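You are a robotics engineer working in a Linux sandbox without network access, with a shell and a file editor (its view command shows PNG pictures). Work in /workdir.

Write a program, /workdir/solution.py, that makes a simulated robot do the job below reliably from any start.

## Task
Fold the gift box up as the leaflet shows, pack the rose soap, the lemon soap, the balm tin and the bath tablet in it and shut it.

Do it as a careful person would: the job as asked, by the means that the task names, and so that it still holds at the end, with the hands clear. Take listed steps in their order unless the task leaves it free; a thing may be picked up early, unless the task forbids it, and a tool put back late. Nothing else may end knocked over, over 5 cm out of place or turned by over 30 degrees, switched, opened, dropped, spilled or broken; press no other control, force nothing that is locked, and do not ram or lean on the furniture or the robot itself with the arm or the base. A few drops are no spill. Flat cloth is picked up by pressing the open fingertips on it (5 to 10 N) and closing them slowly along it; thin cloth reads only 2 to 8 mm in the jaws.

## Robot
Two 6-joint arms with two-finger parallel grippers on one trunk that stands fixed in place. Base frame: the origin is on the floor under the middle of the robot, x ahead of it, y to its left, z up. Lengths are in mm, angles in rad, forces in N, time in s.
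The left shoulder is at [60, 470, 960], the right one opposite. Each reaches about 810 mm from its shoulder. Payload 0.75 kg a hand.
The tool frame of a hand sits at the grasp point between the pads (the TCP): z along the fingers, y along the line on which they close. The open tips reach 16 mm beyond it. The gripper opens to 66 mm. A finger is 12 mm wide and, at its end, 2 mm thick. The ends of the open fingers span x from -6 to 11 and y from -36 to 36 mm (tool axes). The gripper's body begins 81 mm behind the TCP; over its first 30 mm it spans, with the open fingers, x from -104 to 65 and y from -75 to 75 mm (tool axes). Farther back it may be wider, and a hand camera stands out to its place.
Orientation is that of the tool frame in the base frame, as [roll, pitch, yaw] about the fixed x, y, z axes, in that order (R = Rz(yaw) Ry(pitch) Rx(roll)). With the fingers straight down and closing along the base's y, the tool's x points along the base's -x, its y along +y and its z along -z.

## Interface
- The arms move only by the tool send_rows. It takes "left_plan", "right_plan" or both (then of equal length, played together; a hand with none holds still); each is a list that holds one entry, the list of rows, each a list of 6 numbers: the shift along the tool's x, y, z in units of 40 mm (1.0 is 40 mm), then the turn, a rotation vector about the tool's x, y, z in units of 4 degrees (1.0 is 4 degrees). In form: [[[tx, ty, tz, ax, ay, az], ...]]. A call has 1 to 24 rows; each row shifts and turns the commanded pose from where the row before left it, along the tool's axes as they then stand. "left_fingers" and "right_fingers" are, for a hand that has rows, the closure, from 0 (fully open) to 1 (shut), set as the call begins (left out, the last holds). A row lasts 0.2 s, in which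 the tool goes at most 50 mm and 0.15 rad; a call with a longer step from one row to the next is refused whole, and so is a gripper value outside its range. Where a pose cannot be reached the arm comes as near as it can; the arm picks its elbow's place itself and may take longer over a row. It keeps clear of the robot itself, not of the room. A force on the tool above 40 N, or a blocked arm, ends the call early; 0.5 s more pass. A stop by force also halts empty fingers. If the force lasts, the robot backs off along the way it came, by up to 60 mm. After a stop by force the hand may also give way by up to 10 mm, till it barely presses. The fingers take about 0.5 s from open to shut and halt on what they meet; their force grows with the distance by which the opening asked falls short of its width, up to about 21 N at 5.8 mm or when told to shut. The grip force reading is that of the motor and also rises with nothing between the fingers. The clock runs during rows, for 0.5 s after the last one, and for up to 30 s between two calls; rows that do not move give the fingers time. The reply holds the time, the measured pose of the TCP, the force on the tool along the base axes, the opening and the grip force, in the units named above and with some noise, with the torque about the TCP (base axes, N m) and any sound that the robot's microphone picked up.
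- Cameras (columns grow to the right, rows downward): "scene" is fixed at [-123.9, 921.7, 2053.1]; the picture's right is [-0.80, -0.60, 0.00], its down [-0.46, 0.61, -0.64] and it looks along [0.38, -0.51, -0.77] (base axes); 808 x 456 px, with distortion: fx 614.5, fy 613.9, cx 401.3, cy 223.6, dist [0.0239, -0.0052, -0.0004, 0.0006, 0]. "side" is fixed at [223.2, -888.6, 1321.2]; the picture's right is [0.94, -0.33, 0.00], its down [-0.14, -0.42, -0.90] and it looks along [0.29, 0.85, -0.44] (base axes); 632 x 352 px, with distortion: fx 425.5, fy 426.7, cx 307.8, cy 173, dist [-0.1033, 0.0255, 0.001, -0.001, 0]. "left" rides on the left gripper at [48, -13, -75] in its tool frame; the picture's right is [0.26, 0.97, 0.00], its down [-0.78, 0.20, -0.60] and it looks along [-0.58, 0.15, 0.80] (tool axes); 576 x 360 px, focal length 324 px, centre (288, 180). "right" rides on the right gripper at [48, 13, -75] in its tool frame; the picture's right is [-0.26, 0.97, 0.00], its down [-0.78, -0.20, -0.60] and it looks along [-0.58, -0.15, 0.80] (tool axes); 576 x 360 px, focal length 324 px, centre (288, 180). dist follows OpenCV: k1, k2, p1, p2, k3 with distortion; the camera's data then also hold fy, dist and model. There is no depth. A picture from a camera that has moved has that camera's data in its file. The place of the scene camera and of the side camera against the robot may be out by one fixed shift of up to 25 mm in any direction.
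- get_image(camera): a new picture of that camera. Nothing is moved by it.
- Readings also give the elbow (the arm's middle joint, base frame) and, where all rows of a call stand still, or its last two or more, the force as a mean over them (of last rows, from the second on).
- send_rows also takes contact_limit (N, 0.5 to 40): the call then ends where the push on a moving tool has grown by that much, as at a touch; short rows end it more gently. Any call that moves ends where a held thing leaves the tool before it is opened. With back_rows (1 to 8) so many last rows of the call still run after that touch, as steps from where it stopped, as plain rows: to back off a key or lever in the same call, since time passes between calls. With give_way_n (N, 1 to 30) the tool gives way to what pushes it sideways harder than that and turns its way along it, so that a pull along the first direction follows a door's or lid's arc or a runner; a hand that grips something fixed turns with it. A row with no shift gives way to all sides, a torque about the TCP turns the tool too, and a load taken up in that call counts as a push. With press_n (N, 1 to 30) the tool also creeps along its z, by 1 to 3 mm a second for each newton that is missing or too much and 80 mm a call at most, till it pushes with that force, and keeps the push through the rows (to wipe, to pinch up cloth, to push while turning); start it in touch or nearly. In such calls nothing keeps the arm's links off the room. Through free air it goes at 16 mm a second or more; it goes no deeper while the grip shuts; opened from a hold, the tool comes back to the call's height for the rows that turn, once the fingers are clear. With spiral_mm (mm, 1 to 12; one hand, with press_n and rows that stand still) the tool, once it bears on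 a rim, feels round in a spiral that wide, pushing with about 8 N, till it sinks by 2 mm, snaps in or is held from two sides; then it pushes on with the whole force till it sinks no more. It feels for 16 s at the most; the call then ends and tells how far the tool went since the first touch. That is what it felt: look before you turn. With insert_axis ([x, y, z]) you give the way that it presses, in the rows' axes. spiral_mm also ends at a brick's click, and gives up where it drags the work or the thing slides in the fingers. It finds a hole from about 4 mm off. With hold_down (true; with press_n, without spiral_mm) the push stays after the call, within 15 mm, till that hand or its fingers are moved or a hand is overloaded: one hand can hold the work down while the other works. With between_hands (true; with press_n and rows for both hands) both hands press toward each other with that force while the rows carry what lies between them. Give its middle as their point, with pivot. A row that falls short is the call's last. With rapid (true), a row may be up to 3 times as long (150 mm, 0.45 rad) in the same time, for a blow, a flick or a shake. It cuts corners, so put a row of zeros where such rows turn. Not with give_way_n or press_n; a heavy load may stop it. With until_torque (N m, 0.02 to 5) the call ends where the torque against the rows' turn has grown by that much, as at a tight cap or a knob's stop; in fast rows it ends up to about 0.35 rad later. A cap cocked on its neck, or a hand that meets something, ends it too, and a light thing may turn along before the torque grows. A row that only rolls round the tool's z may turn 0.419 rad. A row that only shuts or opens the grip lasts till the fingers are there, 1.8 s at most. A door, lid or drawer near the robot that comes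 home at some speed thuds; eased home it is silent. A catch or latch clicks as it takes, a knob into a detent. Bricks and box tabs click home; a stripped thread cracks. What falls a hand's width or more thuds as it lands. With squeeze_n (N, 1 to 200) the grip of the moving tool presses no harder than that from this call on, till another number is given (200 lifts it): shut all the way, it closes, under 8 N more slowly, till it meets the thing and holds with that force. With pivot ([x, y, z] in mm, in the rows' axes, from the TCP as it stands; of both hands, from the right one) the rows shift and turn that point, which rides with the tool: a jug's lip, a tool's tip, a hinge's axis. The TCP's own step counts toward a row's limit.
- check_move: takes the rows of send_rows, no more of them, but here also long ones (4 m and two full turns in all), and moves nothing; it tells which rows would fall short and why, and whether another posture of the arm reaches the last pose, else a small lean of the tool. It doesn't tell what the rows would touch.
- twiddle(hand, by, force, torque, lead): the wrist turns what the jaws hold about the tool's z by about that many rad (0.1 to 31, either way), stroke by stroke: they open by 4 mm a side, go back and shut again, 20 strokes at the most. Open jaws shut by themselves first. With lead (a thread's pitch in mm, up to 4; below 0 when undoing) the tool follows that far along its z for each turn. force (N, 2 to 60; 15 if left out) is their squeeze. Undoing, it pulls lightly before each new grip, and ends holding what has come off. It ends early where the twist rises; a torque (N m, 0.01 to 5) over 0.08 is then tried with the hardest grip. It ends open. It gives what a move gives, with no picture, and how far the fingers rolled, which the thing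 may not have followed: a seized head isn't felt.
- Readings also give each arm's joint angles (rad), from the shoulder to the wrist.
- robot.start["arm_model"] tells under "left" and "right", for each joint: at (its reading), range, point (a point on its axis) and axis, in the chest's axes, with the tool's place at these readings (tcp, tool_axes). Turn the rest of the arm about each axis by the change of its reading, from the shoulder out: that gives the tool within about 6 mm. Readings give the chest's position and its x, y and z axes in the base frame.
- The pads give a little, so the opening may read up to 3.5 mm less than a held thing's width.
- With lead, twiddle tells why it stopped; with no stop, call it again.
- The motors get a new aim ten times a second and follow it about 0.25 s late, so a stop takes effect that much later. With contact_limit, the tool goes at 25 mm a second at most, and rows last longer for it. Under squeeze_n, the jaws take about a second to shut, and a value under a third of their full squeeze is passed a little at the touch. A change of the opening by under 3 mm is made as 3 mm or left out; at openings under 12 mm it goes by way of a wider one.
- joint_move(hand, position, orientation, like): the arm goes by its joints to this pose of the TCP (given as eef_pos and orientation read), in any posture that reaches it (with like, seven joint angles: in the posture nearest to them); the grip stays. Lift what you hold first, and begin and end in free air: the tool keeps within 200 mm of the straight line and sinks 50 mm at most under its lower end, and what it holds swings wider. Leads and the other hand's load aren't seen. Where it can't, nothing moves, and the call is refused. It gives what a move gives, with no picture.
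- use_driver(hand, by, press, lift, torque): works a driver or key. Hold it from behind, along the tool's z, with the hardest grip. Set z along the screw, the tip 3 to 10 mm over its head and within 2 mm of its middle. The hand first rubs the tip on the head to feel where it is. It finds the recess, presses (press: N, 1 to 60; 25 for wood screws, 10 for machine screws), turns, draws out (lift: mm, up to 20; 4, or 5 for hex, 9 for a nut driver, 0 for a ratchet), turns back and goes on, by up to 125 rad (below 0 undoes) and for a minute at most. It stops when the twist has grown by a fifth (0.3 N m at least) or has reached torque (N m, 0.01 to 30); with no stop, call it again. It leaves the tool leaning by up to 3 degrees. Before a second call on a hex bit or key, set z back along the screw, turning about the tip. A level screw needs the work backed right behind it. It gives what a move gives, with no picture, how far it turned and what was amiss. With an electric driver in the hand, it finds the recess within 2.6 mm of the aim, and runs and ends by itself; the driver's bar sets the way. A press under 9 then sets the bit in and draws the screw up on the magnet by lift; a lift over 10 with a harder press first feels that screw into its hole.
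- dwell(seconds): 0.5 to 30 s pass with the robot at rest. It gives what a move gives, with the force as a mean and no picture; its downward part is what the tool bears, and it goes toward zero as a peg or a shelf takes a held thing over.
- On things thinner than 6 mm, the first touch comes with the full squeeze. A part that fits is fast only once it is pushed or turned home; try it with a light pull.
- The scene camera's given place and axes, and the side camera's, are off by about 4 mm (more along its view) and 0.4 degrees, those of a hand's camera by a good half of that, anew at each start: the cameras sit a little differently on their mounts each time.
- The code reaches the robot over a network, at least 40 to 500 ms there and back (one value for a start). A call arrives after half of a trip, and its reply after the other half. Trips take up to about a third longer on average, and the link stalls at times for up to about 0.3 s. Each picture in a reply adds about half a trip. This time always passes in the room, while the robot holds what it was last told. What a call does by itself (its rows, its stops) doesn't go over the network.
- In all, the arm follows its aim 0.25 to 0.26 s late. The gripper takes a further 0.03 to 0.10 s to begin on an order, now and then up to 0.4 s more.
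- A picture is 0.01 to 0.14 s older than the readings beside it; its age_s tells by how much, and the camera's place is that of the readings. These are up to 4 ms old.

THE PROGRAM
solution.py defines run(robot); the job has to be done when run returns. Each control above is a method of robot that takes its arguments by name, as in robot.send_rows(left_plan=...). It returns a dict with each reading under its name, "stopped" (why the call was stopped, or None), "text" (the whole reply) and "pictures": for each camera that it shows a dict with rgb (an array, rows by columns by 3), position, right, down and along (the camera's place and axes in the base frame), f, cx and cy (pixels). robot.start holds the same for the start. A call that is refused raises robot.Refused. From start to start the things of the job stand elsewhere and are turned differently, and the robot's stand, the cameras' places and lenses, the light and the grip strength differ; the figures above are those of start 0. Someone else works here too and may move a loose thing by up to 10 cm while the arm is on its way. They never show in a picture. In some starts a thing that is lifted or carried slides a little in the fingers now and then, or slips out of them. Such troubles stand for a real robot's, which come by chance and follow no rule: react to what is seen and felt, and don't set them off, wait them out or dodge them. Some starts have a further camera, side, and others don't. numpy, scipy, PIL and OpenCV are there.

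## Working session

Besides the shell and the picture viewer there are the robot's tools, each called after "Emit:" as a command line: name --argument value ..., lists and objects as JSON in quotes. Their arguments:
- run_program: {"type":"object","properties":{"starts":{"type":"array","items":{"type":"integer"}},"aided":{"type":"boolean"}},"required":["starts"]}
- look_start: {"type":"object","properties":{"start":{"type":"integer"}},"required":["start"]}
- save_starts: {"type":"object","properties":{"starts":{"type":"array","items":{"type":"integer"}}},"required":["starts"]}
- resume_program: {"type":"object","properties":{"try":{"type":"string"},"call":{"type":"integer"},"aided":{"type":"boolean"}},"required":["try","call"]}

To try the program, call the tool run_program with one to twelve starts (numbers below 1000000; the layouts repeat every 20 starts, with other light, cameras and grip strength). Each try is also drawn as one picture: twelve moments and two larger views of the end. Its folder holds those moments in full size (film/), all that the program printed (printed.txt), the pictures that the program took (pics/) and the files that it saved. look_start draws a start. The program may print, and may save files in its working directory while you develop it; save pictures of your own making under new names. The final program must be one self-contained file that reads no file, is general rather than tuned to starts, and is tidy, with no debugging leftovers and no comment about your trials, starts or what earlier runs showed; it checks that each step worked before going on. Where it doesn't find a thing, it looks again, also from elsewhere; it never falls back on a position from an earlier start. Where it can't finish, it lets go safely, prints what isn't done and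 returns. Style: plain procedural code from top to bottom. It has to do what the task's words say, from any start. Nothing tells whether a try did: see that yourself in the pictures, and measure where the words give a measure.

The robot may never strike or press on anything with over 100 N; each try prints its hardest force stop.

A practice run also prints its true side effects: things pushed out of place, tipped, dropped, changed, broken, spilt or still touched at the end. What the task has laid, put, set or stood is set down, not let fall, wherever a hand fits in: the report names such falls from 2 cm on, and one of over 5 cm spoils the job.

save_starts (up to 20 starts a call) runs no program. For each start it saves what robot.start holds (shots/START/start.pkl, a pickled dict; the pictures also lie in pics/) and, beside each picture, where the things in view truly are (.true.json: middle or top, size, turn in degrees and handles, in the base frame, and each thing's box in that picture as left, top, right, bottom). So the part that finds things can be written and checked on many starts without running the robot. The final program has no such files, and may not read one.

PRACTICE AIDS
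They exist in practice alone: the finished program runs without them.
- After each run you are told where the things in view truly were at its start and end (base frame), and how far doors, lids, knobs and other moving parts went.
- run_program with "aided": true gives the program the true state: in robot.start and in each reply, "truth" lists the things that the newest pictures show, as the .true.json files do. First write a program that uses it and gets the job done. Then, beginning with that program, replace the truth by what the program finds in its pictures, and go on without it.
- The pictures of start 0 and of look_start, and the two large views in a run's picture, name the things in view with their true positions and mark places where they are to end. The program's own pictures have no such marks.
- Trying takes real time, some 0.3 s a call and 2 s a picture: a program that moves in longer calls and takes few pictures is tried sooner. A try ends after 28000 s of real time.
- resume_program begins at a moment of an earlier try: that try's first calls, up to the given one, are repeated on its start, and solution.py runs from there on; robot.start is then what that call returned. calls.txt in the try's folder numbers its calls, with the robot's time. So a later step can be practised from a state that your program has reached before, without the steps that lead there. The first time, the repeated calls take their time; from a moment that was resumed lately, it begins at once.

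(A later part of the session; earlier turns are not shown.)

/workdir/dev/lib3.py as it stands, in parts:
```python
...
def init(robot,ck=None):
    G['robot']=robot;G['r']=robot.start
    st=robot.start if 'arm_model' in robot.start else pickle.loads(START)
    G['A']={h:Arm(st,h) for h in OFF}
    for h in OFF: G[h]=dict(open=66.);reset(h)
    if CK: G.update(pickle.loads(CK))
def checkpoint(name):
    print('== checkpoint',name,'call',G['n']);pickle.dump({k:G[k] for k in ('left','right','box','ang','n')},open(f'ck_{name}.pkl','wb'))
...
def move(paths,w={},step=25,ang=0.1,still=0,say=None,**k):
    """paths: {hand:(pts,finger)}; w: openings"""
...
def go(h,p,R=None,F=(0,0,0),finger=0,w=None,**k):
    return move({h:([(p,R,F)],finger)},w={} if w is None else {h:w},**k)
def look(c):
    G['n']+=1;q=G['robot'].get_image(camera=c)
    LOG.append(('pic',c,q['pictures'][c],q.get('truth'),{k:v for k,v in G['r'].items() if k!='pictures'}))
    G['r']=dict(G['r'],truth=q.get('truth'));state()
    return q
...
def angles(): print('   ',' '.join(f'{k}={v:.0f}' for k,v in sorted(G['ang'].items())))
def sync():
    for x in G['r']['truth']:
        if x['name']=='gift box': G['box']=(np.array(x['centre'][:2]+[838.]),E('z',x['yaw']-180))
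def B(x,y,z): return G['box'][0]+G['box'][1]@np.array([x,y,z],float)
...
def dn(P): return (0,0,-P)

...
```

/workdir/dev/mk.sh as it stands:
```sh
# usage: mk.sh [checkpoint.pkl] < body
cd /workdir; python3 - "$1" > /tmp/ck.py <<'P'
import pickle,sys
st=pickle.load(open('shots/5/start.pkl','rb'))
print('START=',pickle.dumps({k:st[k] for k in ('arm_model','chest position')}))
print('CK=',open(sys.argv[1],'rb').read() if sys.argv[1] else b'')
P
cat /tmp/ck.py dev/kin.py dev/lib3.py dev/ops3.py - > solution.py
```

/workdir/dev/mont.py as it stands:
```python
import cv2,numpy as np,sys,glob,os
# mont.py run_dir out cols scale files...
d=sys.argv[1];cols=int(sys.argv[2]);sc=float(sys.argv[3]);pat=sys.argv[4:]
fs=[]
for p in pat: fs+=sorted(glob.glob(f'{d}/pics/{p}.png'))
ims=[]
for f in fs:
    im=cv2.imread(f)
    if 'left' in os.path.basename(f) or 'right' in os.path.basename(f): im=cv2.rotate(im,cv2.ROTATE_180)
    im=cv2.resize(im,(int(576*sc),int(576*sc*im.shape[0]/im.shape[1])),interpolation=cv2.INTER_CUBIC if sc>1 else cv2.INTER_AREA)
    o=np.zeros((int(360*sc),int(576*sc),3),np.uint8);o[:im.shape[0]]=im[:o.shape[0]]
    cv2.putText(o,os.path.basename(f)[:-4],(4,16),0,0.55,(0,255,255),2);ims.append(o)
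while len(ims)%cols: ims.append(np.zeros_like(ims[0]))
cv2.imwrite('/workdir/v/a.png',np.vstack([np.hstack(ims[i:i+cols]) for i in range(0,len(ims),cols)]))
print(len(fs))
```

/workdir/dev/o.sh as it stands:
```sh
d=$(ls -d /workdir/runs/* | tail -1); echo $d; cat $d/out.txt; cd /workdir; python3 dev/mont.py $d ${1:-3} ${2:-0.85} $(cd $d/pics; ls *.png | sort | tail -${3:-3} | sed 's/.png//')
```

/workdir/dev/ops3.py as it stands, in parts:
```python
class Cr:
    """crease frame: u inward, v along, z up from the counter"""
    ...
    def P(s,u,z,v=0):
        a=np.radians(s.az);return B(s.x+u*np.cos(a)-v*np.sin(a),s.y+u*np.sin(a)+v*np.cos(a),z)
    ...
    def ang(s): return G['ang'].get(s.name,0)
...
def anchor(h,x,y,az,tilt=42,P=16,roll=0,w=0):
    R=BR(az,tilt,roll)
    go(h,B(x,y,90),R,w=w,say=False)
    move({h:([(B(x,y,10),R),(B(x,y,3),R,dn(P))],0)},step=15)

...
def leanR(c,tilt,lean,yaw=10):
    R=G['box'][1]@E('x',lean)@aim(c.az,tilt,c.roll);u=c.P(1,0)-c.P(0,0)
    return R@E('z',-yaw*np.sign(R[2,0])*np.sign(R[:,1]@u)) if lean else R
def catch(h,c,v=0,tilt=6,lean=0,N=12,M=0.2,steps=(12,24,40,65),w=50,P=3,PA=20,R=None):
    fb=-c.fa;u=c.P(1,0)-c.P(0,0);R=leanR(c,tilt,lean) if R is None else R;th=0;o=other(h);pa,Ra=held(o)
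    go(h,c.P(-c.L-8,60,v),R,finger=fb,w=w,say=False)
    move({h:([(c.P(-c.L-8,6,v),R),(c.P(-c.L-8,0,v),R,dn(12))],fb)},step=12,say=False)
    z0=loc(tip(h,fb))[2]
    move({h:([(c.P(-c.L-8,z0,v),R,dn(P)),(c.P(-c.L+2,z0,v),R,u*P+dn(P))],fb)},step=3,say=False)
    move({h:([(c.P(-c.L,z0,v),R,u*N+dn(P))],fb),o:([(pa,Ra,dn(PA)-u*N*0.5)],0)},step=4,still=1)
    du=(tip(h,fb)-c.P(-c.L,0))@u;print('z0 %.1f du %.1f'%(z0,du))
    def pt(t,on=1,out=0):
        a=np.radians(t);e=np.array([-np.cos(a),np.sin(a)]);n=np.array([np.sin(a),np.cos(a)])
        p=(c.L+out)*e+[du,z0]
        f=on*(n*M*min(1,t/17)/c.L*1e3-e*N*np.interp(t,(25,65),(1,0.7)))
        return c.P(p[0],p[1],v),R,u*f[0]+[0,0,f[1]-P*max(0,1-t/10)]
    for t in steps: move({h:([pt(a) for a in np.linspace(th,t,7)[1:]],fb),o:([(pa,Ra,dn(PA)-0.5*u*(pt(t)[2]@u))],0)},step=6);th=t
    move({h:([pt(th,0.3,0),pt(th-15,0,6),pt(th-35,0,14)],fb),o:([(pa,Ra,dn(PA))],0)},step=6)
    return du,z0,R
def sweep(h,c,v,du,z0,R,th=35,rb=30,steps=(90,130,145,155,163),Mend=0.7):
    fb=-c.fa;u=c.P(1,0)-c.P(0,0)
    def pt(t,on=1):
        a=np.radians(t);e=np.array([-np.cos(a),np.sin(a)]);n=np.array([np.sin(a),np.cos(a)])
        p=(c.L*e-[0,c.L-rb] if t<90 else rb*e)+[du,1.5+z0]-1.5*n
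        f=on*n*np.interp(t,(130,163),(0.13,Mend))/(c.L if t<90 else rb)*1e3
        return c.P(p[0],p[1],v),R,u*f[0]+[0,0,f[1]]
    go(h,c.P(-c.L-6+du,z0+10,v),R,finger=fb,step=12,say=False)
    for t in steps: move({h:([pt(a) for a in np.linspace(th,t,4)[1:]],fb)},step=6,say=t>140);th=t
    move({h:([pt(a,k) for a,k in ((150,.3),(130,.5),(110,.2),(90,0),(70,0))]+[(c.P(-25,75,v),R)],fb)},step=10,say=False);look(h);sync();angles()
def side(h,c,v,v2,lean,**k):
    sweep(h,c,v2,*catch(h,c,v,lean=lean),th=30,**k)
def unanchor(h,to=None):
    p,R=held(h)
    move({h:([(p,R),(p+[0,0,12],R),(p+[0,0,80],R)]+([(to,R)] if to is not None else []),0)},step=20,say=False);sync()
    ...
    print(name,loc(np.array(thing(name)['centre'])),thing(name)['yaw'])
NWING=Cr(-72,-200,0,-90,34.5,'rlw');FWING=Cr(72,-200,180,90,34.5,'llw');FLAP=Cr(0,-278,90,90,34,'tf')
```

Emit:
resume_program --try "051_start5" --call 174 --aided true

```text
start 5: the program ran to its end; ended at 444 s after 61 calls; force stops 0; side effects: guest box lid is still touched; picture: runs/053_start5/film.png
truly, at the start (base frame, mm): gift box middle [410.0, -100.0, 839.0], turned 180.0 degrees; rose soap middle [441.0, 216.0, 847.0], turned -105.0 degrees; gift box inside top [410.0, -102.0, 841.0], turned 180.0 degrees; lemon soap middle [341.0, 139.0, 847.0], turned -80.0 degrees; balm tin middle [426.0, 142.0, 847.0], turned -7.0 degrees; bath tablet middle [355.0, 224.0, 847.0], turned -4.0 degrees; gift box right front ear middle [312.0, 5.0, 839.0], turned to -0.0 degrees (shut 90.0, open 0.0); gift box right side middle [312.0, -100.0, 839.0], turned to 0.0 degrees (shut 90.0, open 0.0); gift box front wall middle [410.0, 3.0, 839.0], turned to -0.0 degrees (shut 90.0, open 0.0);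 gift box wall top middle [410.0, 28.0, 839.0], turned to 0.0 degrees (shut 90.0, open 0.0); gift box inner wall middle [410.0, 52.0, 839.0], turned to 0.0 degrees (shut 90.0, open 0.0); gift box right back ear middle [312.0, -203.0, 839.0], turned to 0.0 degrees (shut 90.0, open 0.0); UV steriliser start button middle [543.0, 300.0, 868.0], slid to -0.0 (shut 0.0, open 2.0); gift box back wall middle [410.0, -204.0, 839.0], turned to -0.0 degrees (shut 90.0, open 0.0); gift box left front ear middle [508.0, 5.0, 839.0], turned to -0.0 degrees (shut 90.0, open 0.0); gift box left side middle [508.0, -100.0, 839.0], turned to 0.0 degrees (shut 90.0, open 0.0)
truly, at the end (base frame, mm): gift box middle [397.0, 101.0, 840.0], turned -180.0 degrees; rose soap middle [426.0, 132.0, 850.0], turned -90.0 degrees; gift box inside top [397.0, 99.0, 841.0], turned -180.0 degrees; lemon soap middle [367.0, 70.0, 850.0], turned -90.0 degrees; balm tin middle [427.0, 69.0, 850.0], turned -7.0 degrees; bath tablet middle [367.0, 132.0, 850.0], turned -3.0 degrees; gift box lid middle [399.0, -100.0, 839.0], turned to 0.0 degrees (shut 90.0, open 0.0); gift box back wall middle [398.0, -2.0, 839.0], turned to -0.0 degrees (shut 90.0, open 0.0); gift box right lid wing middle [326.0, -104.0, 856.0], turned to 89.3 degrees (shut 90.0, open 0.0); gift box lid flap middle [399.0, -194.0, 841.0], turned to 4.4 degrees (shut 90.0, open 0.0); gift box left lid wing middle [487.0, -102.0, 840.0], turned to 0.1 degrees (shut 90.0, open 0.0); gift box right back ear middle [345.0, 21.0, 861.0], turned to 87.5 degrees (shut 90.0, open 0.0); gift box left back ear middle [450.0, 24.0, 861.0], turned to 91.2 degrees (shut 90.0, open 0.0); gift box left side middle [474.0, 102.0, 861.0], turned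 to 88.6 degrees (shut 90.0, open 0.0); gift box right side middle [320.0, 100.0, 861.0], turned to 88.6 degrees (shut 90.0, open 0.0); gift box inner wall middle [396.0, 176.0, 862.0], turned to 98.4 degrees (shut 90.0, open 0.0)
truly, parts that move: gift box right front ear turns from 90 (shut) to 0 (open) degrees: -0 at the start, -0 to -0 on the way, -0 at the end; gift box right side turns from 90 (shut) to 0 (open) degrees: 0 at the start, 0 to 88.6 on the way, 88.6 at the end; gift box front wall turns from 90 (shut) to 0 (open) degrees: -0 at the start, -0 to 89.4 on the way, 89.4 at the end; gift box wall top turns from 90 (shut) to 0 (open) degrees: 0 at the start, 0 to 80.5 on the way, 80.5 at the end; gift box inner wall turns from 90 (shut) to 0 (open) degrees: 0 at the start, 0 to 98.4 on the way, 98.4 at the end; gift box right back ear turns from 90 (shut) to 0 (open) degrees: 0 at the start, 0 to 87.5 on the way, 87.5 at the end; UV steriliser start button slides from 0 (shut) to 2 (open) mm: -0 at the start, -0 to -0 on the way, -0 at the end; gift box back wall turns from 90 (shut) to 0 (open) degrees: -0 at the start, -0 to 0.3 on the way, -0 at the end
```

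```bash
cd /workdir && sh dev/o.sh 2 1 4
```

```text
/workdir/runs/053_start5
l [  15 -188    3] e[-3  2 -2] F[ 3 -1 24] o50  | 398,101 y0 
r [-106 -235    3] e[-2  1  0] F[-13   1   1] o52 l [  15 -188    3] e[-3  2 -2] F[12 -1 24] o50  | 398,101 y0 
z0 3.3 du -2.4
r [-108 -235   11] e[ 1  1 -1] F[-17  -2  -5] o53 l [  15 -188    3] e[-3  2 -2] F[12 -2 22] o50  | 397,101 y0 rlw=10 
r [-106 -235   17] e[1 1 1] F[-17  -3  -2] o52 l [  15 -188    3] e[-3  2 -2] F[ 8  2 22] o50  | 397,101 y0 rlw=25 
r [-101 -235   26] e[17  0 12] F[-7  2  6] o51 l [  15 -188    3] e[-3  2 -2] F[ 8  1 21] o50  | 397,101 y0 rlw=74 
r [ -89 -235   35] e[ 23 -11   0] F[-2 -2  0] o50 l [  15 -188    3] e[-3  2 -2] F[ 8 -1 23] o50  | 397,101 y0 rlw=37 
r [-116 -235   28] e[1 3 2] F[3 2 0] o50 l [  15 -188    3] e[-3  2 -1] F[-1  2 20] o50  | 397,101 y0 
r [ -53 -250   19] e[4 2 1] F[-3  3  6] o50  | 397,101 y0 rlw=150 
r [ -50 -250   11] e[ 3  0 -1] F[-2  0 10] o50  | 397,101 y0 rlw=172 
    fw=90 iw=100 lbe=92 lfe=99 ls=90 rbe=88 rfe=90 rlw=89 rs=90 wt=80
l [ -15 -188    3] e[-3  2 -2] F[ 2  0 24] o50  | 397,101 y0 
r [ 106 -235    4] e[1 1 0] F[12 -4  3] o52 l [ -15 -188    3] e[-3  3 -1] F[-8  1 21] o50  | 397,101 y0 
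z0 3.7 du -1.4
r [ 107 -235   11] e[-14  14   2] F[ 5  2 -1] o50 l [ -15 -188    3] e[-3  3 -2] F[-6 -4 20] o50  | 397,101 y0 
r [ 105 -235   18] e[-40  34  -4] F[ 3  3 -1] o50 l [ -15 -188    3] e[-3  3 -2] F[-9  0 21] o50  | 397,101 y0 
r [ 100 -235   26] e[-40  30  -9] F[ 6  2 -1] o50 l [ -15 -188    3] e[-3  3 -2] F[-8  1 24] o50  | 397,101 y0 
r [  88 -235   35] e[-33  24 -12] F[ 4  4 -1] o50 l [ -15 -188    3] e[-3  3 -2] F[-5  0 23] o50  | 397,101 y0 
r [ 115 -235   28] e[0 4 2] F[-4 -3  0] o50 l [ -15 -188    3] e[-3  3 -2] F[ 0  2 24] o50  | 397,101 y0 
r [  53 -250   19] e[-18   7 -11] F[4 2 0] o50  | 397,101 y0 
r [  49 -250   11] e[-16   7  -5] F[-2 -3 16] o49  | 397,101 y0 
    fw=90 iw=100 lbe=92 lfe=99 ls=90 rbe=88 rfe=90 rlw=89 rs=90 wt=80
== checkpoint wings call 213
l [   0 -180    3] e[ 1  5 -2] F[ 1  0 26] o50  | 398,101 y0 
r [   0 -312    1] e[-4 -1  0] F[ -2 -16   2] o26 l [   0 -180    3] e[ 1  5 -2] F[ 0  9 21] o50  | 397,101 y0 
z0 1.0 du -0.6
r [   0 -312    8] e[-3  0  1] F[ -2 -19  -1] o27 l [   0 -180    3] e[ 1  5 -2] F[-1 11 23] o50  | 397,101 y0 lf=14 
r [   0 -310   15] e[-21  44  12] F[ 0  0 -1] o24 l [   0 -180    3] e[ 1  5 -2] F[ 1 10 23] o50  | 397,101 y0 lf=4 
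r [   0 -305   23] e[-21  37   6] F[-1  0 -3] o24 l [   0 -180    3] e[ 1  5 -2] F[ 2  6 22] o50  | 397,101 y0 
r [   0 -293   32] e[-17  26   2] F[-2 -3  0] o24 l [   0 -180    3] e[ 1  5 -2] F[ 2  5 22] o50  | 397,101 y0 
r [   0 -320   25] e[0 5 4] F[ 3  3 -1] o24 l [   0 -180    3] e[ 1  5 -1] F[-1  1 23] o50  | 397,101 y0 
r [   0 -258   16] e[-13  11  -5] F[-2 -1  2] o24  | 397,101 y0 
r [   0 -254    8] e[-12   8  -4] F[-2 -3  8] o24  | 397,101 y0 
    fw=90 iw=100 lbe=92 lf=4 lfe=99 ls=90 rbe=88 rfe=90 rlw=89 rs=90 wt=80
== checkpoint flap call 234
4
```

```bash
cd /workdir && python3 - <<'E'
s=open('dev/ops3.py').read()
s=s.replace("f=on*(n*M*min(1,t/17)/c.L*1e3-e*N*np.interp(t,(25,65),(1,0.7)))","f=on*(n*M*np.interp(t,(0,17,30,45),(0,1,0.7,0.5))/c.L*1e3-e*np.interp(t,(25,45),(N,9)))")
s=s.replace("steps=(12,24,40,65),w=50,P=3,PA=20","steps=(12,24,36,50),w=50,P=3,PA=22")
s=s.replace("dn(PA)-u*N*0.5","dn(PA)-u*N*0.6").replace("dn(PA)-0.5*u*(pt(t)[2]@u)","dn(PA)-0.6*u*(pt(t)[2]@u)")
s=s.replace("move({h:([pt(th,0.3,0),pt(th-15,0,6),pt(th-35,0,14)],fb)","move({h:([pt(th,0.3,0),pt(th-12,0,6),pt(th-28,0,14)],fb)").replace("FLAP=Cr(0,-278,90,90,34,'tf')","FLAP=Cr(0,-278,90,90,34,'lf')")
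open('dev/ops3.py','w').write(s)
E
sh dev/mk.sh runs/053_start5/ck_wings.pkl <<'E'
def run(robot):
    init(robot);look('scene');sync()
    k=dict(th=24,rb=25,steps=(90,130,150,170),Mend=0.3)
    go('right',B(60,-260,120),say=False)
    sweep('right',FWING,50,*catch('right',FWING,35,lean=20,N=18),**k)
    checkpoint('wings');look('side')
    go('right',B(0,-340,120),say=False);unanchor('left')
    anchor('left',0,-180,-90,tilt=38,P=20,w=50)
    du,z0,R=catch('right',FLAP,0,tilt=10,w=24,N=18)
    sweep('right',FLAP,0,du,z0,FLAP.R(30),**k)
    checkpoint('flap');look('side')
E
```

```text
(no output)
```

Emit:
resume_program --try "053_start5" --call 213 --aided true

```text
start 5: the program ran to its end; ended at 473 s after 40 calls; force stops 0; side effects: guest box lid is still touched; picture: runs/054_start5/film.png
truly, at the start (base frame, mm): gift box middle [410.0, -100.0, 839.0], turned 180.0 degrees; rose soap middle [441.0, 216.0, 847.0], turned -105.0 degrees; gift box inside top [410.0, -102.0, 841.0], turned 180.0 degrees; lemon soap middle [341.0, 139.0, 847.0], turned -80.0 degrees; balm tin middle [426.0, 142.0, 847.0], turned -7.0 degrees; bath tablet middle [355.0, 224.0, 847.0], turned -4.0 degrees; gift box right front ear middle [312.0, 5.0, 839.0], turned to -0.0 degrees (shut 90.0, open 0.0); gift box right side middle [312.0, -100.0, 839.0], turned to 0.0 degrees (shut 90.0, open 0.0); gift box front wall middle [410.0, 3.0, 839.0], turned to -0.0 degrees (shut 90.0, open 0.0); gift box wall top middle [410.0, 28.0, 839.0], turned to 0.0 degrees (shut 90.0, open 0.0); gift box inner wall middle [410.0, 52.0, 839.0], turned to 0.0 degrees (shut 90.0, open 0.0); gift box right back ear middle [312.0, -203.0, 839.0], turned to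 0.0 degrees (shut 90.0, open 0.0); UV steriliser start button middle [543.0, 300.0, 868.0], slid to -0.0 (shut 0.0, open 2.0); gift box back wall middle [410.0, -204.0, 839.0], turned to -0.0 degrees (shut 90.0, open 0.0); gift box left front ear middle [508.0, 5.0, 839.0], turned to -0.0 degrees (shut 90.0, open 0.0); gift box left side middle [508.0, -100.0, 839.0], turned to 0.0 degrees (shut 90.0, open 0.0)
truly, at the end (base frame, mm): gift box middle [398.0, 101.0, 840.0], turned 180.0 degrees; rose soap middle [428.0, 132.0, 850.0], turned -91.0 degrees; gift box inside top [398.0, 99.0, 841.0], turned 180.0 degrees; lemon soap middle [368.0, 70.0, 850.0], turned -90.0 degrees; balm tin middle [428.0, 69.0, 850.0], turned -8.0 degrees; bath tablet middle [368.0, 132.0, 850.0], turned -4.0 degrees; gift box lid middle [397.0, -100.0, 839.0], turned to 0.0 degrees (shut 90.0, open 0.0); gift box back wall middle [397.0, -2.0, 839.0], turned to -0.0 degrees (shut 90.0, open 0.0); gift box lid flap middle [396.0, -176.0, 857.0], turned to 90.5 degrees (shut 90.0, open 0.0); gift box right lid wing middle [325.0, -103.0, 856.0], turned to 89.3 degrees (shut 90.0, open 0.0); gift box left lid wing middle [484.0, -104.0, 846.0], turned to 25.1 degrees (shut 90.0, open 0.0); gift box right back ear middle [345.0, 22.0, 861.0], turned to 87.5 degrees (shut 90.0, open 0.0); gift box left back ear middle [450.0, 23.0, 861.0], turned to 91.2 degrees (shut 90.0, open 0.0); gift box left side middle [475.0, 101.0, 861.0], turned to 88.6 degrees (shut 90.0, open 0.0); gift box right side middle [321.0, 101.0, 861.0], turned to 88.6 degrees (shut 90.0, open 0.0); gift box inner wall middle [398.0, 176.0, 862.0], turned to 98.4 degrees (shut 90.0, open 0.0)
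truly, parts that move: gift box right front ear turns from 90 (shut) to 0 (open) degrees: -0 at the start, -0 to -0 on the way, -0 at the end; gift box right side turns from 90 (shut) to 0 (open) degrees: 0 at the start, 0 to 88.6 on the way, 88.6 at the end; gift box front wall turns from 90 (shut) to 0 (open) degrees: -0 at the start, -0 to 89.4 on the way, 89.4 at the end; gift box wall top turns from 90 (shut) to 0 (open) degrees: 0 at the start, 0 to 80.5 on the way, 80.5 at the end; gift box inner wall turns from 90 (shut) to 0 (open) degrees: 0 at the start, 0 to 98.4 on the way, 98.4 at the end; gift box right back ear turns from 90 (shut) to 0 (open) degrees: 0 at the start, 0 to 87.5 on the way, 87.5 at the end; UV steriliser start button slides from 0 (shut) to 2 (open) mm: -0 at the start, -0 to -0 on the way, -0 at the end; gift box back wall turns from 90 (shut) to 0 (open) degrees: -0 at the start, -0 to 0.3 on the way, -0 at the end
```

```bash
cd /workdir && sh dev/o.sh 2 1 4
```

```text
/workdir/runs/054_start5
r [ 106 -235    4] e[0 3 0] F[18 -4  2] o53 l [ -15 -188    3] e[-4  3 -1] F[-15   4  23] o50  | 398,101 y0 llw=0 
z0 3.9 du -0.1
r [ 106 -235   11] e[-1  2  2] F[21 -3 -3] o53 l [ -15 -188    3] e[-4  3 -1] F[-16   2  24] o50  | 399,101 y-1 llw=16 
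r [ 104 -235   18] e[-2  2  4] F[22 -3  3] o53 l [ -15 -188    3] e[-4  3 -1] F[-16   1  25] o50  | 399,101 y-1 llw=33 
r [ 100 -235   24] e[-3  2  4] F[16  1  4] o52 l [ -15 -188    3] e[-4  3 -2] F[-9  0 26] o50  | 399,101 y-1 llw=44 
r [  94 -235   30] e[-2  2  2] F[13  2  4] o51 l [ -15 -188    3] e[-4  3 -2] F[-7  2 24] o50  | 399,101 y-1 llw=56 
r [ 117 -235   22] e[0 3 2] F[-4 -2  1] o50 l [ -15 -188    3] e[-4  3 -2] F[ 1  1 25] o50  | 399,101 y-1 llw=25 
r [  51 -250   19] e[-19   8  -9] F[ 3  3 -1] o50  | 399,101 y-1 
r [  48 -250   11] e[-17   7  -5] F[-2 -2 15] o49  | 399,101 y-1 
    fw=90 iw=100 lbe=92 lfe=99 llw=25 ls=90 rbe=88 rfe=90 rlw=89 rs=90 wt=80
== checkpoint wings call 231
l [   0 -180    3] e[ 1  5 -1] F[ 3 -1 23] o50  | 399,101 y-1 
r [   0 -312    1] e[-3 -1  0] F[ -2 -23   0] o28 l [   0 -180    3] e[ 1  5 -2] F[ 1 14 26] o50  | 398,101 y-1 
z0 0.5 du -0.7
r [   0 -312    8] e[-3  0  0] F[ -4 -26  -2] o28 l [   0 -180    3] e[ 1  5 -2] F[ 2 14 23] o50  | 398,101 y0 lf=11 
r [   0 -310   14] e[-28  59  21] F[-2 -2  2] o24 l [   0 -180    3] e[ 1  5 -2] F[ 3 12 24] o50  | 398,101 y0 lf=38 
r [   0 -306   21] e[-21  42  14] F[-2 -2 -1] o24 l [   0 -180    3] e[ 1  5 -2] F[ 1 10 25] o50  | 398,101 y0 
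r [   0 -301   27] e[-15  28  10] F[-4 -2  0] o24 l [   0 -180    3] e[ 1  5 -1] F[ 0  7 24] o50  | 398,101 y0 
r [   0 -323   18] e[0 6 4] F[ 3  3 -1] o24 l [   0 -180    3] e[ 1  5 -1] F[ 0  1 24] o50  | 398,101 y0 
r [   0 -258   16] e[-5  8 -1] F[ 1 -1  3] o24  | 398,101 y0 lf=160 
r [   0 -254    8] e[-7  6  0] F[-2 -4 14] o24  | 398,101 y0 lf=172 
    fw=90 iw=100 lbe=92 lf=90 lfe=99 llw=25 ls=90 rbe=88 rfe=90 rlw=89 rs=90 wt=80
== checkpoint flap call 252
4
```

```bash
cd /workdir && python3 - <<'E'
s=open('dev/ops3.py').read()
i=s.index('def sweep(');j=s.index('def side(')
s=s[:i]+'''def sweep(h,c,v,du,z0,R,rb=30,steps=(90,130,145,155,163),Mend=0.7):
    fb=-c.fa;u=c.P(1,0)-c.P(0,0);th=c.ang();g0=min(c.L-rb,c.L*np.sin(np.radians(th))-1)
    def pt(t,on=1):
        a=np.radians(t);e=np.array([-np.cos(a),np.sin(a)]);n=np.array([np.sin(a),np.cos(a)])
        p=(c.L*e-[0,np.interp(t,(45,80),(g0,c.L-rb))] if t<90 else rb*e)+[du,1.5+z0]-1.5*n
        f=on*n*np.interp(t,(30,130,163),(0.06,0.13,Mend))/(c.L if t<90 else rb)*1e3
        return c.P(p[0],p[1],v),R,u*f[0]+[0,0,f[1]]
    go(h,pt(th)[0]-u*10,R,finger=fb,step=12,say=False)
    go(h,pt(th)[0]+u*2,R,finger=fb,step=6)
    for t in steps: move({h:([pt(a) for a in np.linspace(th,t,6)[1:]],fb)},step=6,say=t>140);th=t
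    move({h:([pt(a,k) for a,k in ((150,.3),(130,.5),(110,.2),(90,0),(70,0))]+[(c.P(-25,75,v),R)],fb)},step=10,say=False);look(h);sync();angles()
'''+s[j:]
s=s.replace("th=30,**k","**k")
open('dev/ops3.py','w').write(s)
E
sh dev/mk.sh runs/054_start5/ck_flap.pkl <<'E'
def run(robot):
    init(robot);look('scene');sync()
    k=dict(rb=22,steps=(90,130,150,170),Mend=0.25)
    go('right',B(60,-300,120),say=False);unanchor('left')
    anchor('left',-15,-185,-90,tilt=38,P=16,w=50)
    R=leanR(FWING,6,20);go('right',FWING.P(-50,70,40),R,finger=-FWING.fa,w=50,say=False)
    sweep('right',FWING,40,0,3.7,R,**k)
    go('right',B(60,-300,150),say=False);unanchor('left',B(0,0,150))
    checkpoint('lidparts');look('side');look('scene')
E
```

```text
(no output)
```

Emit:
resume_program --try "054_start5" --call 252 --aided true

```text
start 5: the program ran to its end; ended at 505 s after 18 calls; force stops 0; side effects: none; picture: runs/055_start5/film.png
truly, at the start (base frame, mm): gift box middle [410.0, -100.0, 839.0], turned 180.0 degrees; rose soap middle [441.0, 216.0, 847.0], turned -105.0 degrees; gift box inside top [410.0, -102.0, 841.0], turned 180.0 degrees; lemon soap middle [341.0, 139.0, 847.0], turned -80.0 degrees; balm tin middle [426.0, 142.0, 847.0], turned -7.0 degrees; bath tablet middle [355.0, 224.0, 847.0], turned -4.0 degrees; gift box right front ear middle [312.0, 5.0, 839.0], turned to -0.0 degrees (shut 90.0, open 0.0); gift box right side middle [312.0, -100.0, 839.0], turned to 0.0 degrees (shut 90.0, open 0.0); gift box front wall middle [410.0, 3.0, 839.0], turned to -0.0 degrees (shut 90.0, open 0.0); gift box wall top middle [410.0, 28.0, 839.0], turned to 0.0 degrees (shut 90.0, open 0.0); gift box inner wall middle [410.0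, 52.0, 839.0], turned to 0.0 degrees (shut 90.0, open 0.0); gift box right back ear middle [312.0, -203.0, 839.0], turned to 0.0 degrees (shut 90.0, open 0.0); UV steriliser start button middle [543.0, 300.0, 868.0], slid to -0.0 (shut 0.0, open 2.0); gift box back wall middle [410.0, -204.0, 839.0], turned to -0.0 degrees (shut 90.0, open 0.0); gift box left front ear middle [508.0, 5.0, 839.0], turned to -0.0 degrees (shut 90.0, open 0.0); gift box left side middle [508.0, -100.0, 839.0], turned to 0.0 degrees (shut 90.0, open 0.0)
truly, at the end (base frame, mm): gift box middle [398.0, 101.0, 839.0], turned 180.0 degrees; rose soap middle [428.0, 131.0, 850.0], turned -91.0 degrees; gift box inside top [398.0, 99.0, 841.0], turned 180.0 degrees; lemon soap middle [368.0, 70.0, 850.0], turned -90.0 degrees; balm tin middle [428.0, 68.0, 850.0], turned -8.0 degrees; bath tablet middle [368.0, 132.0, 850.0], turned -4.0 degrees; gift box wall top middle [398.0, 179.0, 883.0], turned to 80.6 degrees (shut 90.0, open 0.0); gift box inner wall middle [398.0, 175.0, 862.0], turned to 98.3 degrees (shut 90.0, open 0.0); gift box front wall middle [398.0, 182.0, 861.0], turned to 89.4 degrees (shut 90.0, open 0.0); gift box left side middle [475.0, 100.0, 861.0], turned to 88.6 degrees (shut 90.0, open 0.0); gift box lid flap middle [397.0, -177.0, 857.0], turned to 90.5 degrees (shut 90.0, open 0.0); gift box right side middle [321.0, 101.0, 861.0], turned to 88.6 degrees (shut 90.0, open 0.0); gift box left front ear middle [448.0, 179.0, 862.0], turned to 89.5 degrees (shut 90.0, open 0.0); gift box left back ear middle [450.0, 23.0, 861.0], turned to 91.2 degrees (shut 90.0, open 0.0); gift box right back ear middle [345.0, 21.0, 861.0], turned to 87.5 degrees (shut 90.0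, open 0.0); gift box left lid wing middle [469.0, -104.0, 856.0], turned to 90.9 degrees (shut 90.0, open 0.0)
truly, parts that move: gift box right front ear turns from 90 (shut) to 0 (open) degrees: -0 at the start, -0 to -0 on the way, -0 at the end; gift box right side turns from 90 (shut) to 0 (open) degrees: 0 at the start, 0 to 88.6 on the way, 88.6 at the end; gift box front wall turns from 90 (shut) to 0 (open) degrees: -0 at the start, -0 to 89.4 on the way, 89.4 at the end; gift box wall top turns from 90 (shut) to 0 (open) degrees: 0 at the start, 0 to 80.6 on the way, 80.6 at the end; gift box inner wall turns from 90 (shut) to 0 (open) degrees: 0 at the start, 0 to 98.4 on the way, 98.3 at the end; gift box right back ear turns from 90 (shut) to 0 (open) degrees: 0 at the start, 0 to 87.5 on the way, 87.5 at the end; UV steriliser start button slides from 0 (shut) to 2 (open) mm: -0 at the start, -0 to -0 on the way, -0 at the end; gift box back wall turns from 90 (shut) to 0 (open) degrees: -0 at the start, -0 to -0 on the way, -0 at the end
```

```bash
cd /workdir && sh dev/o.sh 2 1 2
```

```text
/workdir/runs/055_start5
l [ -15 -185    3] e[-4  1 -2] F[ 1  1 20] o50  | 398,101 y0 
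r [ 102 -240    6] e[1 4 5] F[ 5  3 -2] o50  | 398,101 y0 
r [  54 -240   17] e[-8  4 -1] F[6 2 2] o51  | 398,101 y0 llw=158 
r [  51 -240   10] e[-8  4  0] F[ 2 -2 14] o50  | 398,101 y0 llw=172 
    fw=90 iw=100 lbe=92 lf=90 lfe=99 llw=91 ls=90 rbe=88 rfe=90 rlw=89 rs=90 wt=80
== checkpoint lidparts call 268
2
```

View /workdir/v/a.png

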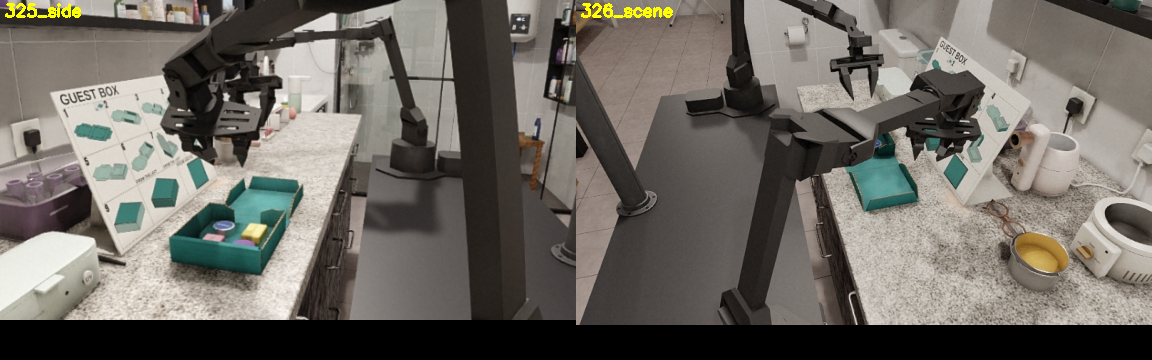

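```bash
cd /workdir; ls; ls dev; ls runs | tail -20; cat dev/mk.sh; cat dev/o.sh
```

```text
dev
pics
runs
shots
solution.py
start0
v
base0.py
base1.py
cal12.pkl
cal5.pkl
fr.py
kin.py
lib2.py
lib3.py
mk.sh
mont.py
o.sh
ops2.py
ops3.py
ops3_old.py
orth2.py
ortho.py
outline.py
t1.py
t2.py
t3.py
t4.py
vfit.py
vis.py
036_start5
037_start5
038_start5
039_start5
040_start5
041_start5
042_start5
043_start5
044_start5
045_start5
046_start5
047_start5
048_start5
049_start5
050_start5
051_start5
052_start5
053_start5
054_start5
055_start5
# usage: mk.sh [checkpoint.pkl] < body
cd /workdir; python3 - "$1" > /tmp/ck.py <<'P'
import pickle,sys
st=pickle.load(open('shots/5/start.pkl','rb'))
print('START=',pickle.dumps({k:st[k] for k in ('arm_model','chest position')}))
print('CK=',open(sys.argv[1],'rb').read() if sys.argv[1] else b'')
P
cat /tmp/ck.py dev/kin.py dev/lib3.py dev/ops3.py - > solution.py
d=$(ls -d /workdir/runs/* | tail -1); echo $d; cat $d/out.txt; cd /workdir; python3 dev/mont.py $d ${1:-3} ${2:-0.85} $(cd $d/pics; ls *.png | sort | tail -${3:-3} | sed 's/.png//')
```

```bash
cd /workdir; cat dev/kin.py; cat dev/lib3.py
```

```text
import numpy as np,pickle
from scipy.spatial.transform import Rotation as Rot
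IDX=[0,1,3,4,5,6]
class Arm:
    def __init__(s,start,h):
        m=start['arm_model'][h];c=np.array(start['chest position'])
        s.at=np.array(m['at'])[IDX];s.pt=np.array(m['point'])[IDX]+c;s.ax=np.array(m['axis'])[IDX];s.ax/=np.linalg.norm(s.ax,axis=1)[:,None]
        s.rng=np.array(m['range'])[IDX];s.tcp=np.array(m['tcp'])+c;s.R=Rot.from_matrix(np.array(m['tool_axes']).T).as_matrix()
    def fk(s,q):
        R=np.eye(3);t=np.zeros(3);P=[];A=[]
        for i in range(6):
            p=R@s.pt[i]+t;a=R@s.ax[i];P.append(p);A.append(a)
            Q=Rot.from_rotvec(a*(q[i]-s.at[i])).as_matrix();R=Q@R;t=Q@(t-p)+p
        p=R@s.tcp+t;P=np.array(P);A=np.array(A)
        return p,R@s.R,np.vstack([np.cross(A,p-P).T,A.T]),P
    def ik(s,p,R,q):
        q=np.array(q,float);W=np.array([1,1,1,200,200,200.])
        for i in range(60):
            pc,Rc,J,_=s.fk(q);e=W*np.r_[p-pc,Rot.from_matrix(R@Rc.T).as_rotvec()]
            if np.linalg.norm(e)<0.01:break
            J=W[:,None]*J;d=np.linalg.solve(J.T@J+4*np.eye(6),J.T@e);q=np.clip(q+d*min(1,0.3/np.abs(d).max()),s.rng[:,0],s.rng[:,1])
        return q,np.linalg.norm(e)
import numpy as np, cv2, pickle
from scipy.spatial.transform import Rotation as Rot
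np.set_printoptions(precision=1,suppress=True,linewidth=200)
_f=open('out.txt','w');_p=print
def print(*a): _p(*a,file=_f,flush=True)
DOWN=np.diag([-1.,1,-1])
def E(axis,deg): return Rot.from_euler(axis,deg,degrees=True).as_matrix()
def aim(az,tilt,roll=0): return E('z',az)@E('y',-tilt)@DOWN@E('z',roll)
def pose(r,h): return np.array(r[h+'_eef_pos'],float),Rot.from_euler('xyz',r[h+'_orientation']).as_matrix()
G={'n':0,'say':True};LOG=[]
OFF={'right':np.array([16.4,-3,4.2,-36.5,-7.7,7.2])/1e3,'left':np.array([-22.3,8.1,-4.5,49.6,27.7,-36.4])/1e3}
K=np.array([56,245,160,48,80,32.])
def grav(a,q):
    p,R,J,P=a.fk(q);A=J[3:].T
    pts=[(P[1]+P[2])/2,(P[2]+P[4])/2,P[4]+R[:,2]*110-R[:,0]*15];m=[0.9,0.8,0.85];first=[1,2,5]
    return np.array([sum(mm*9.81e-3*np.cross(c-P[j],[0,0,-1])@A[j] for c,mm,f in zip(pts,m,first) if f>=j) for j in range(6)])
def lag(h,q,d):
    g=grav(G['A'][h],q)
    if h=='right': lo=[-9,-17.2+1.2*g[1],-7,7.5,3.2,-7];hi=[2.1,-14+4.4*g[1],5.5,12.2,7.3,3.5]
    else: lo=[-5.4,-38+4.7*g[1],-11.6,-10.8,5.3,-3.7];hi=[3.9,-34+7.6*g[1],-1,-3.8,10.3,6.8]
    lo=np.array(lo);hi=np.array(hi)
    return ((lo+hi)/2-d*(hi-lo)/2)/1e3
def qmeas(h):
    r=G['r'];return G['A'][h].ik(*pose(r,h),np.array(r[h+'_joint angles'])[IDX])[0]
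def true(h): return G['A'][h].fk(qmeas(h)+OFF[h])[:2]
def reset(h): G[h].update(cmd=pose(G['r'],h),want=true(h),q=qmeas(h)+OFF[h],d=np.zeros(6),F=np.zeros(3))
def init(robot,ck=None):
    G['robot']=robot;G['r']=robot.start
    st=robot.start if 'arm_model' in robot.start else pickle.loads(START)
    G['A']={h:Arm(st,h) for h in OFF}
    for h in OFF: G[h]=dict(open=66.);reset(h)
    if CK: G.update(pickle.loads(CK))
def checkpoint(name):
    print('== checkpoint',name,'call',G['n']);pickle.dump({k:G[k] for k in ('left','right','box','ang','n')},open(f'ck_{name}.pkl','wb'))
def plan(h,pts,step,ang,finger,w):
    s=G[h];a=G['A'][h];p,R=s['want'];w0=s['open'];p=p+R@[0,finger*w0/2,16];q=s['q'];F=s['F'];d=s['d'].copy();cp,cR=s['cmd'];rows=[];states=[]
    for pt in pts:
        p2=np.array(pt[0],float);R2=R if len(pt)<2 or pt[1] is None else pt[1];F2=np.zeros(3) if len(pt)<3 else np.array(pt[2],float)
        rv=Rot.from_matrix(R.T@R2).as_rotvec()
        n=int(max(1,np.ceil(np.linalg.norm(p2-p)/step),np.ceil(np.linalg.norm(rv)/ang),np.ceil(np.linalg.norm(F2-F)/6)))
        for i in range(1,n+1):
            w0=w0+np.clip(w-w0,-22,22);off=np.array([0,finger*w0/2,16.])
            Ri=R@Rot.from_rotvec(rv*i/n).as_matrix();pi=p+(p2-p)*i/n-Ri@off;Fi=F+(F2-F)*i/n
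            q2,e=a.ik(pi,Ri,q)
            if e>1 and i==n: print('IK miss',h,loc(p2),round(e,1),q2*57.3)
            d=np.clip(d+(q2-q)/0.002,-1,1);q=q2
            tau=a.fk(q)[2].T@np.r_[Fi,np.cross(Ri@off,Fi)]/1e3
            np_,nR=a.fk(q-OFF[h]-lag(h,q,d)+tau/K)[:2]
            tv=Rot.from_matrix(cR.T@nR).as_rotvec();m=int(max(np.linalg.norm(np_-cp)/48,np.linalg.norm(tv)/0.145))+1;dp=(np_-cp)/m
            for j in range(m):
                rows.append([float(v) for v in np.r_[cR.T@dp/40,tv/m/np.radians(4)]]);cp,cR=cp+dp,cR@Rot.from_rotvec(tv/m).as_matrix()
                states.append(dict(cmd=(cp,cR),want=(pi,Ri),q=q,d=d.copy(),F=Fi,open=w))
        p,R,F=p2,R2,F2
    return rows,states
def tip(h,finger=0):
    p,R=true(h);return p+R@[0,finger*G['r'][h+'_opening']/2,16]
def move(paths,w={},step=25,ang=0.1,still=0,say=None,**k):
    """paths: {hand:(pts,finger)}; w: openings"""
    P={}
    for h in w: k[h+'_fingers']=float(1-w[h]/66)
    for h,(pts,finger) in paths.items(): P[h]=plan(h,pts,step,ang,finger,w.get(h,G[h]['open']))
    n=max(len(v[0]) for v in P.values())+still
    for i in range(0,n,24):
        m=min(24,n-i);G['n']+=1
        r=G['r']=G['robot'].send_rows(**{h+'_plan':[(P[h][0]+[[0]*6]*n)[i:i+m]] for h in P},**k)
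        bad=r['stopped'] or 'out of reach' in r['text']
        for h in P:
            G[h].update(P[h][1][min(i+m,len(P[h][1]))-1])
            if bad: reset(h)
            else: LOG.append(('j',h,G[h]['cmd'],{k:v for k,v in r.items() if k.startswith(h)}))
        if r['stopped']:
            for h in set(OFF)-set(P): G[h]['cmd']=pose(r,h)
        extra=[l for l in r['text'].split('\n') if not l.startswith(('left','right','time','chest','truth','stop'))]
        if bad or extra: print('!!',r['stopped'],extra)
        if bad:break
    st=state()
    if say or say is None and G['say']:
        s=''
        for h in P:
            t=tip(h,paths[h][1]);w=np.array(paths[h][0][-1][0],float)
            s+=f"{h[0]} {loc(w).round().astype(int)} e{(t-w).round().astype(int)} F{np.array(r[h+'_wrist_force']).round().astype(int)} o{r[h+'_opening']:.0f} "
        print(s,st)
    return r
def go(h,p,R=None,F=(0,0,0),finger=0,w=None,**k):
    return move({h:([(p,R,F)],finger)},w={} if w is None else {h:w},**k)
def look(c):
    G['n']+=1;q=G['robot'].get_image(camera=c)
    LOG.append(('pic',c,q['pictures'][c],q.get('truth'),{k:v for k,v in G['r'].items() if k!='pictures'}))
    G['r']=dict(G['r'],truth=q.get('truth'));state()
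    return q
def state():
    s='';G.setdefault('ang',{})
    for x in G['r'].get('truth') or []:
        if x['name']=='gift box': s=f"| {x['centre'][0]:.0f},{x['centre'][1]:.0f} y{(x['yaw'])%360-180:.0f} "+(f"t{x['tilt']} " if x['tilt'] else '')+s
        elif x['name'].startswith('gift box') and 'now' in x:
            n=''.join(w[0] for w in x['name'][9:].split())
            if abs(x['now']-G['ang'].get(n,0))>1.5: G['ang'][n]=x['now'];s+=f"{n}={x['now']:.0f} "
    G['pend']=s
    return s
def angles(): print('   ',' '.join(f'{k}={v:.0f}' for k,v in sorted(G['ang'].items())))
def sync():
    for x in G['r']['truth']:
        if x['name']=='gift box': G['box']=(np.array(x['centre'][:2]+[838.]),E('z',x['yaw']-180))
def B(x,y,z): return G['box'][0]+G['box'][1]@np.array([x,y,z],float)
def BV(x,y,z): return G['box'][1]@np.array([x,y,z],float)
def loc(p): return G['box'][1].T@(p-G['box'][0])
def BR(az,tilt,roll=0): return G['box'][1]@aim(az,tilt,roll)
def save(): pickle.dump(LOG,open('log.pkl','wb'))
def dn(P): return (0,0,-P)

def resync(h):
    q=qmeas(h);G[h].update(cmd=G['A'][h].fk(q-lag(h,q,G[h]['d']))[:2],want=true(h),q=q+OFF[h])
```

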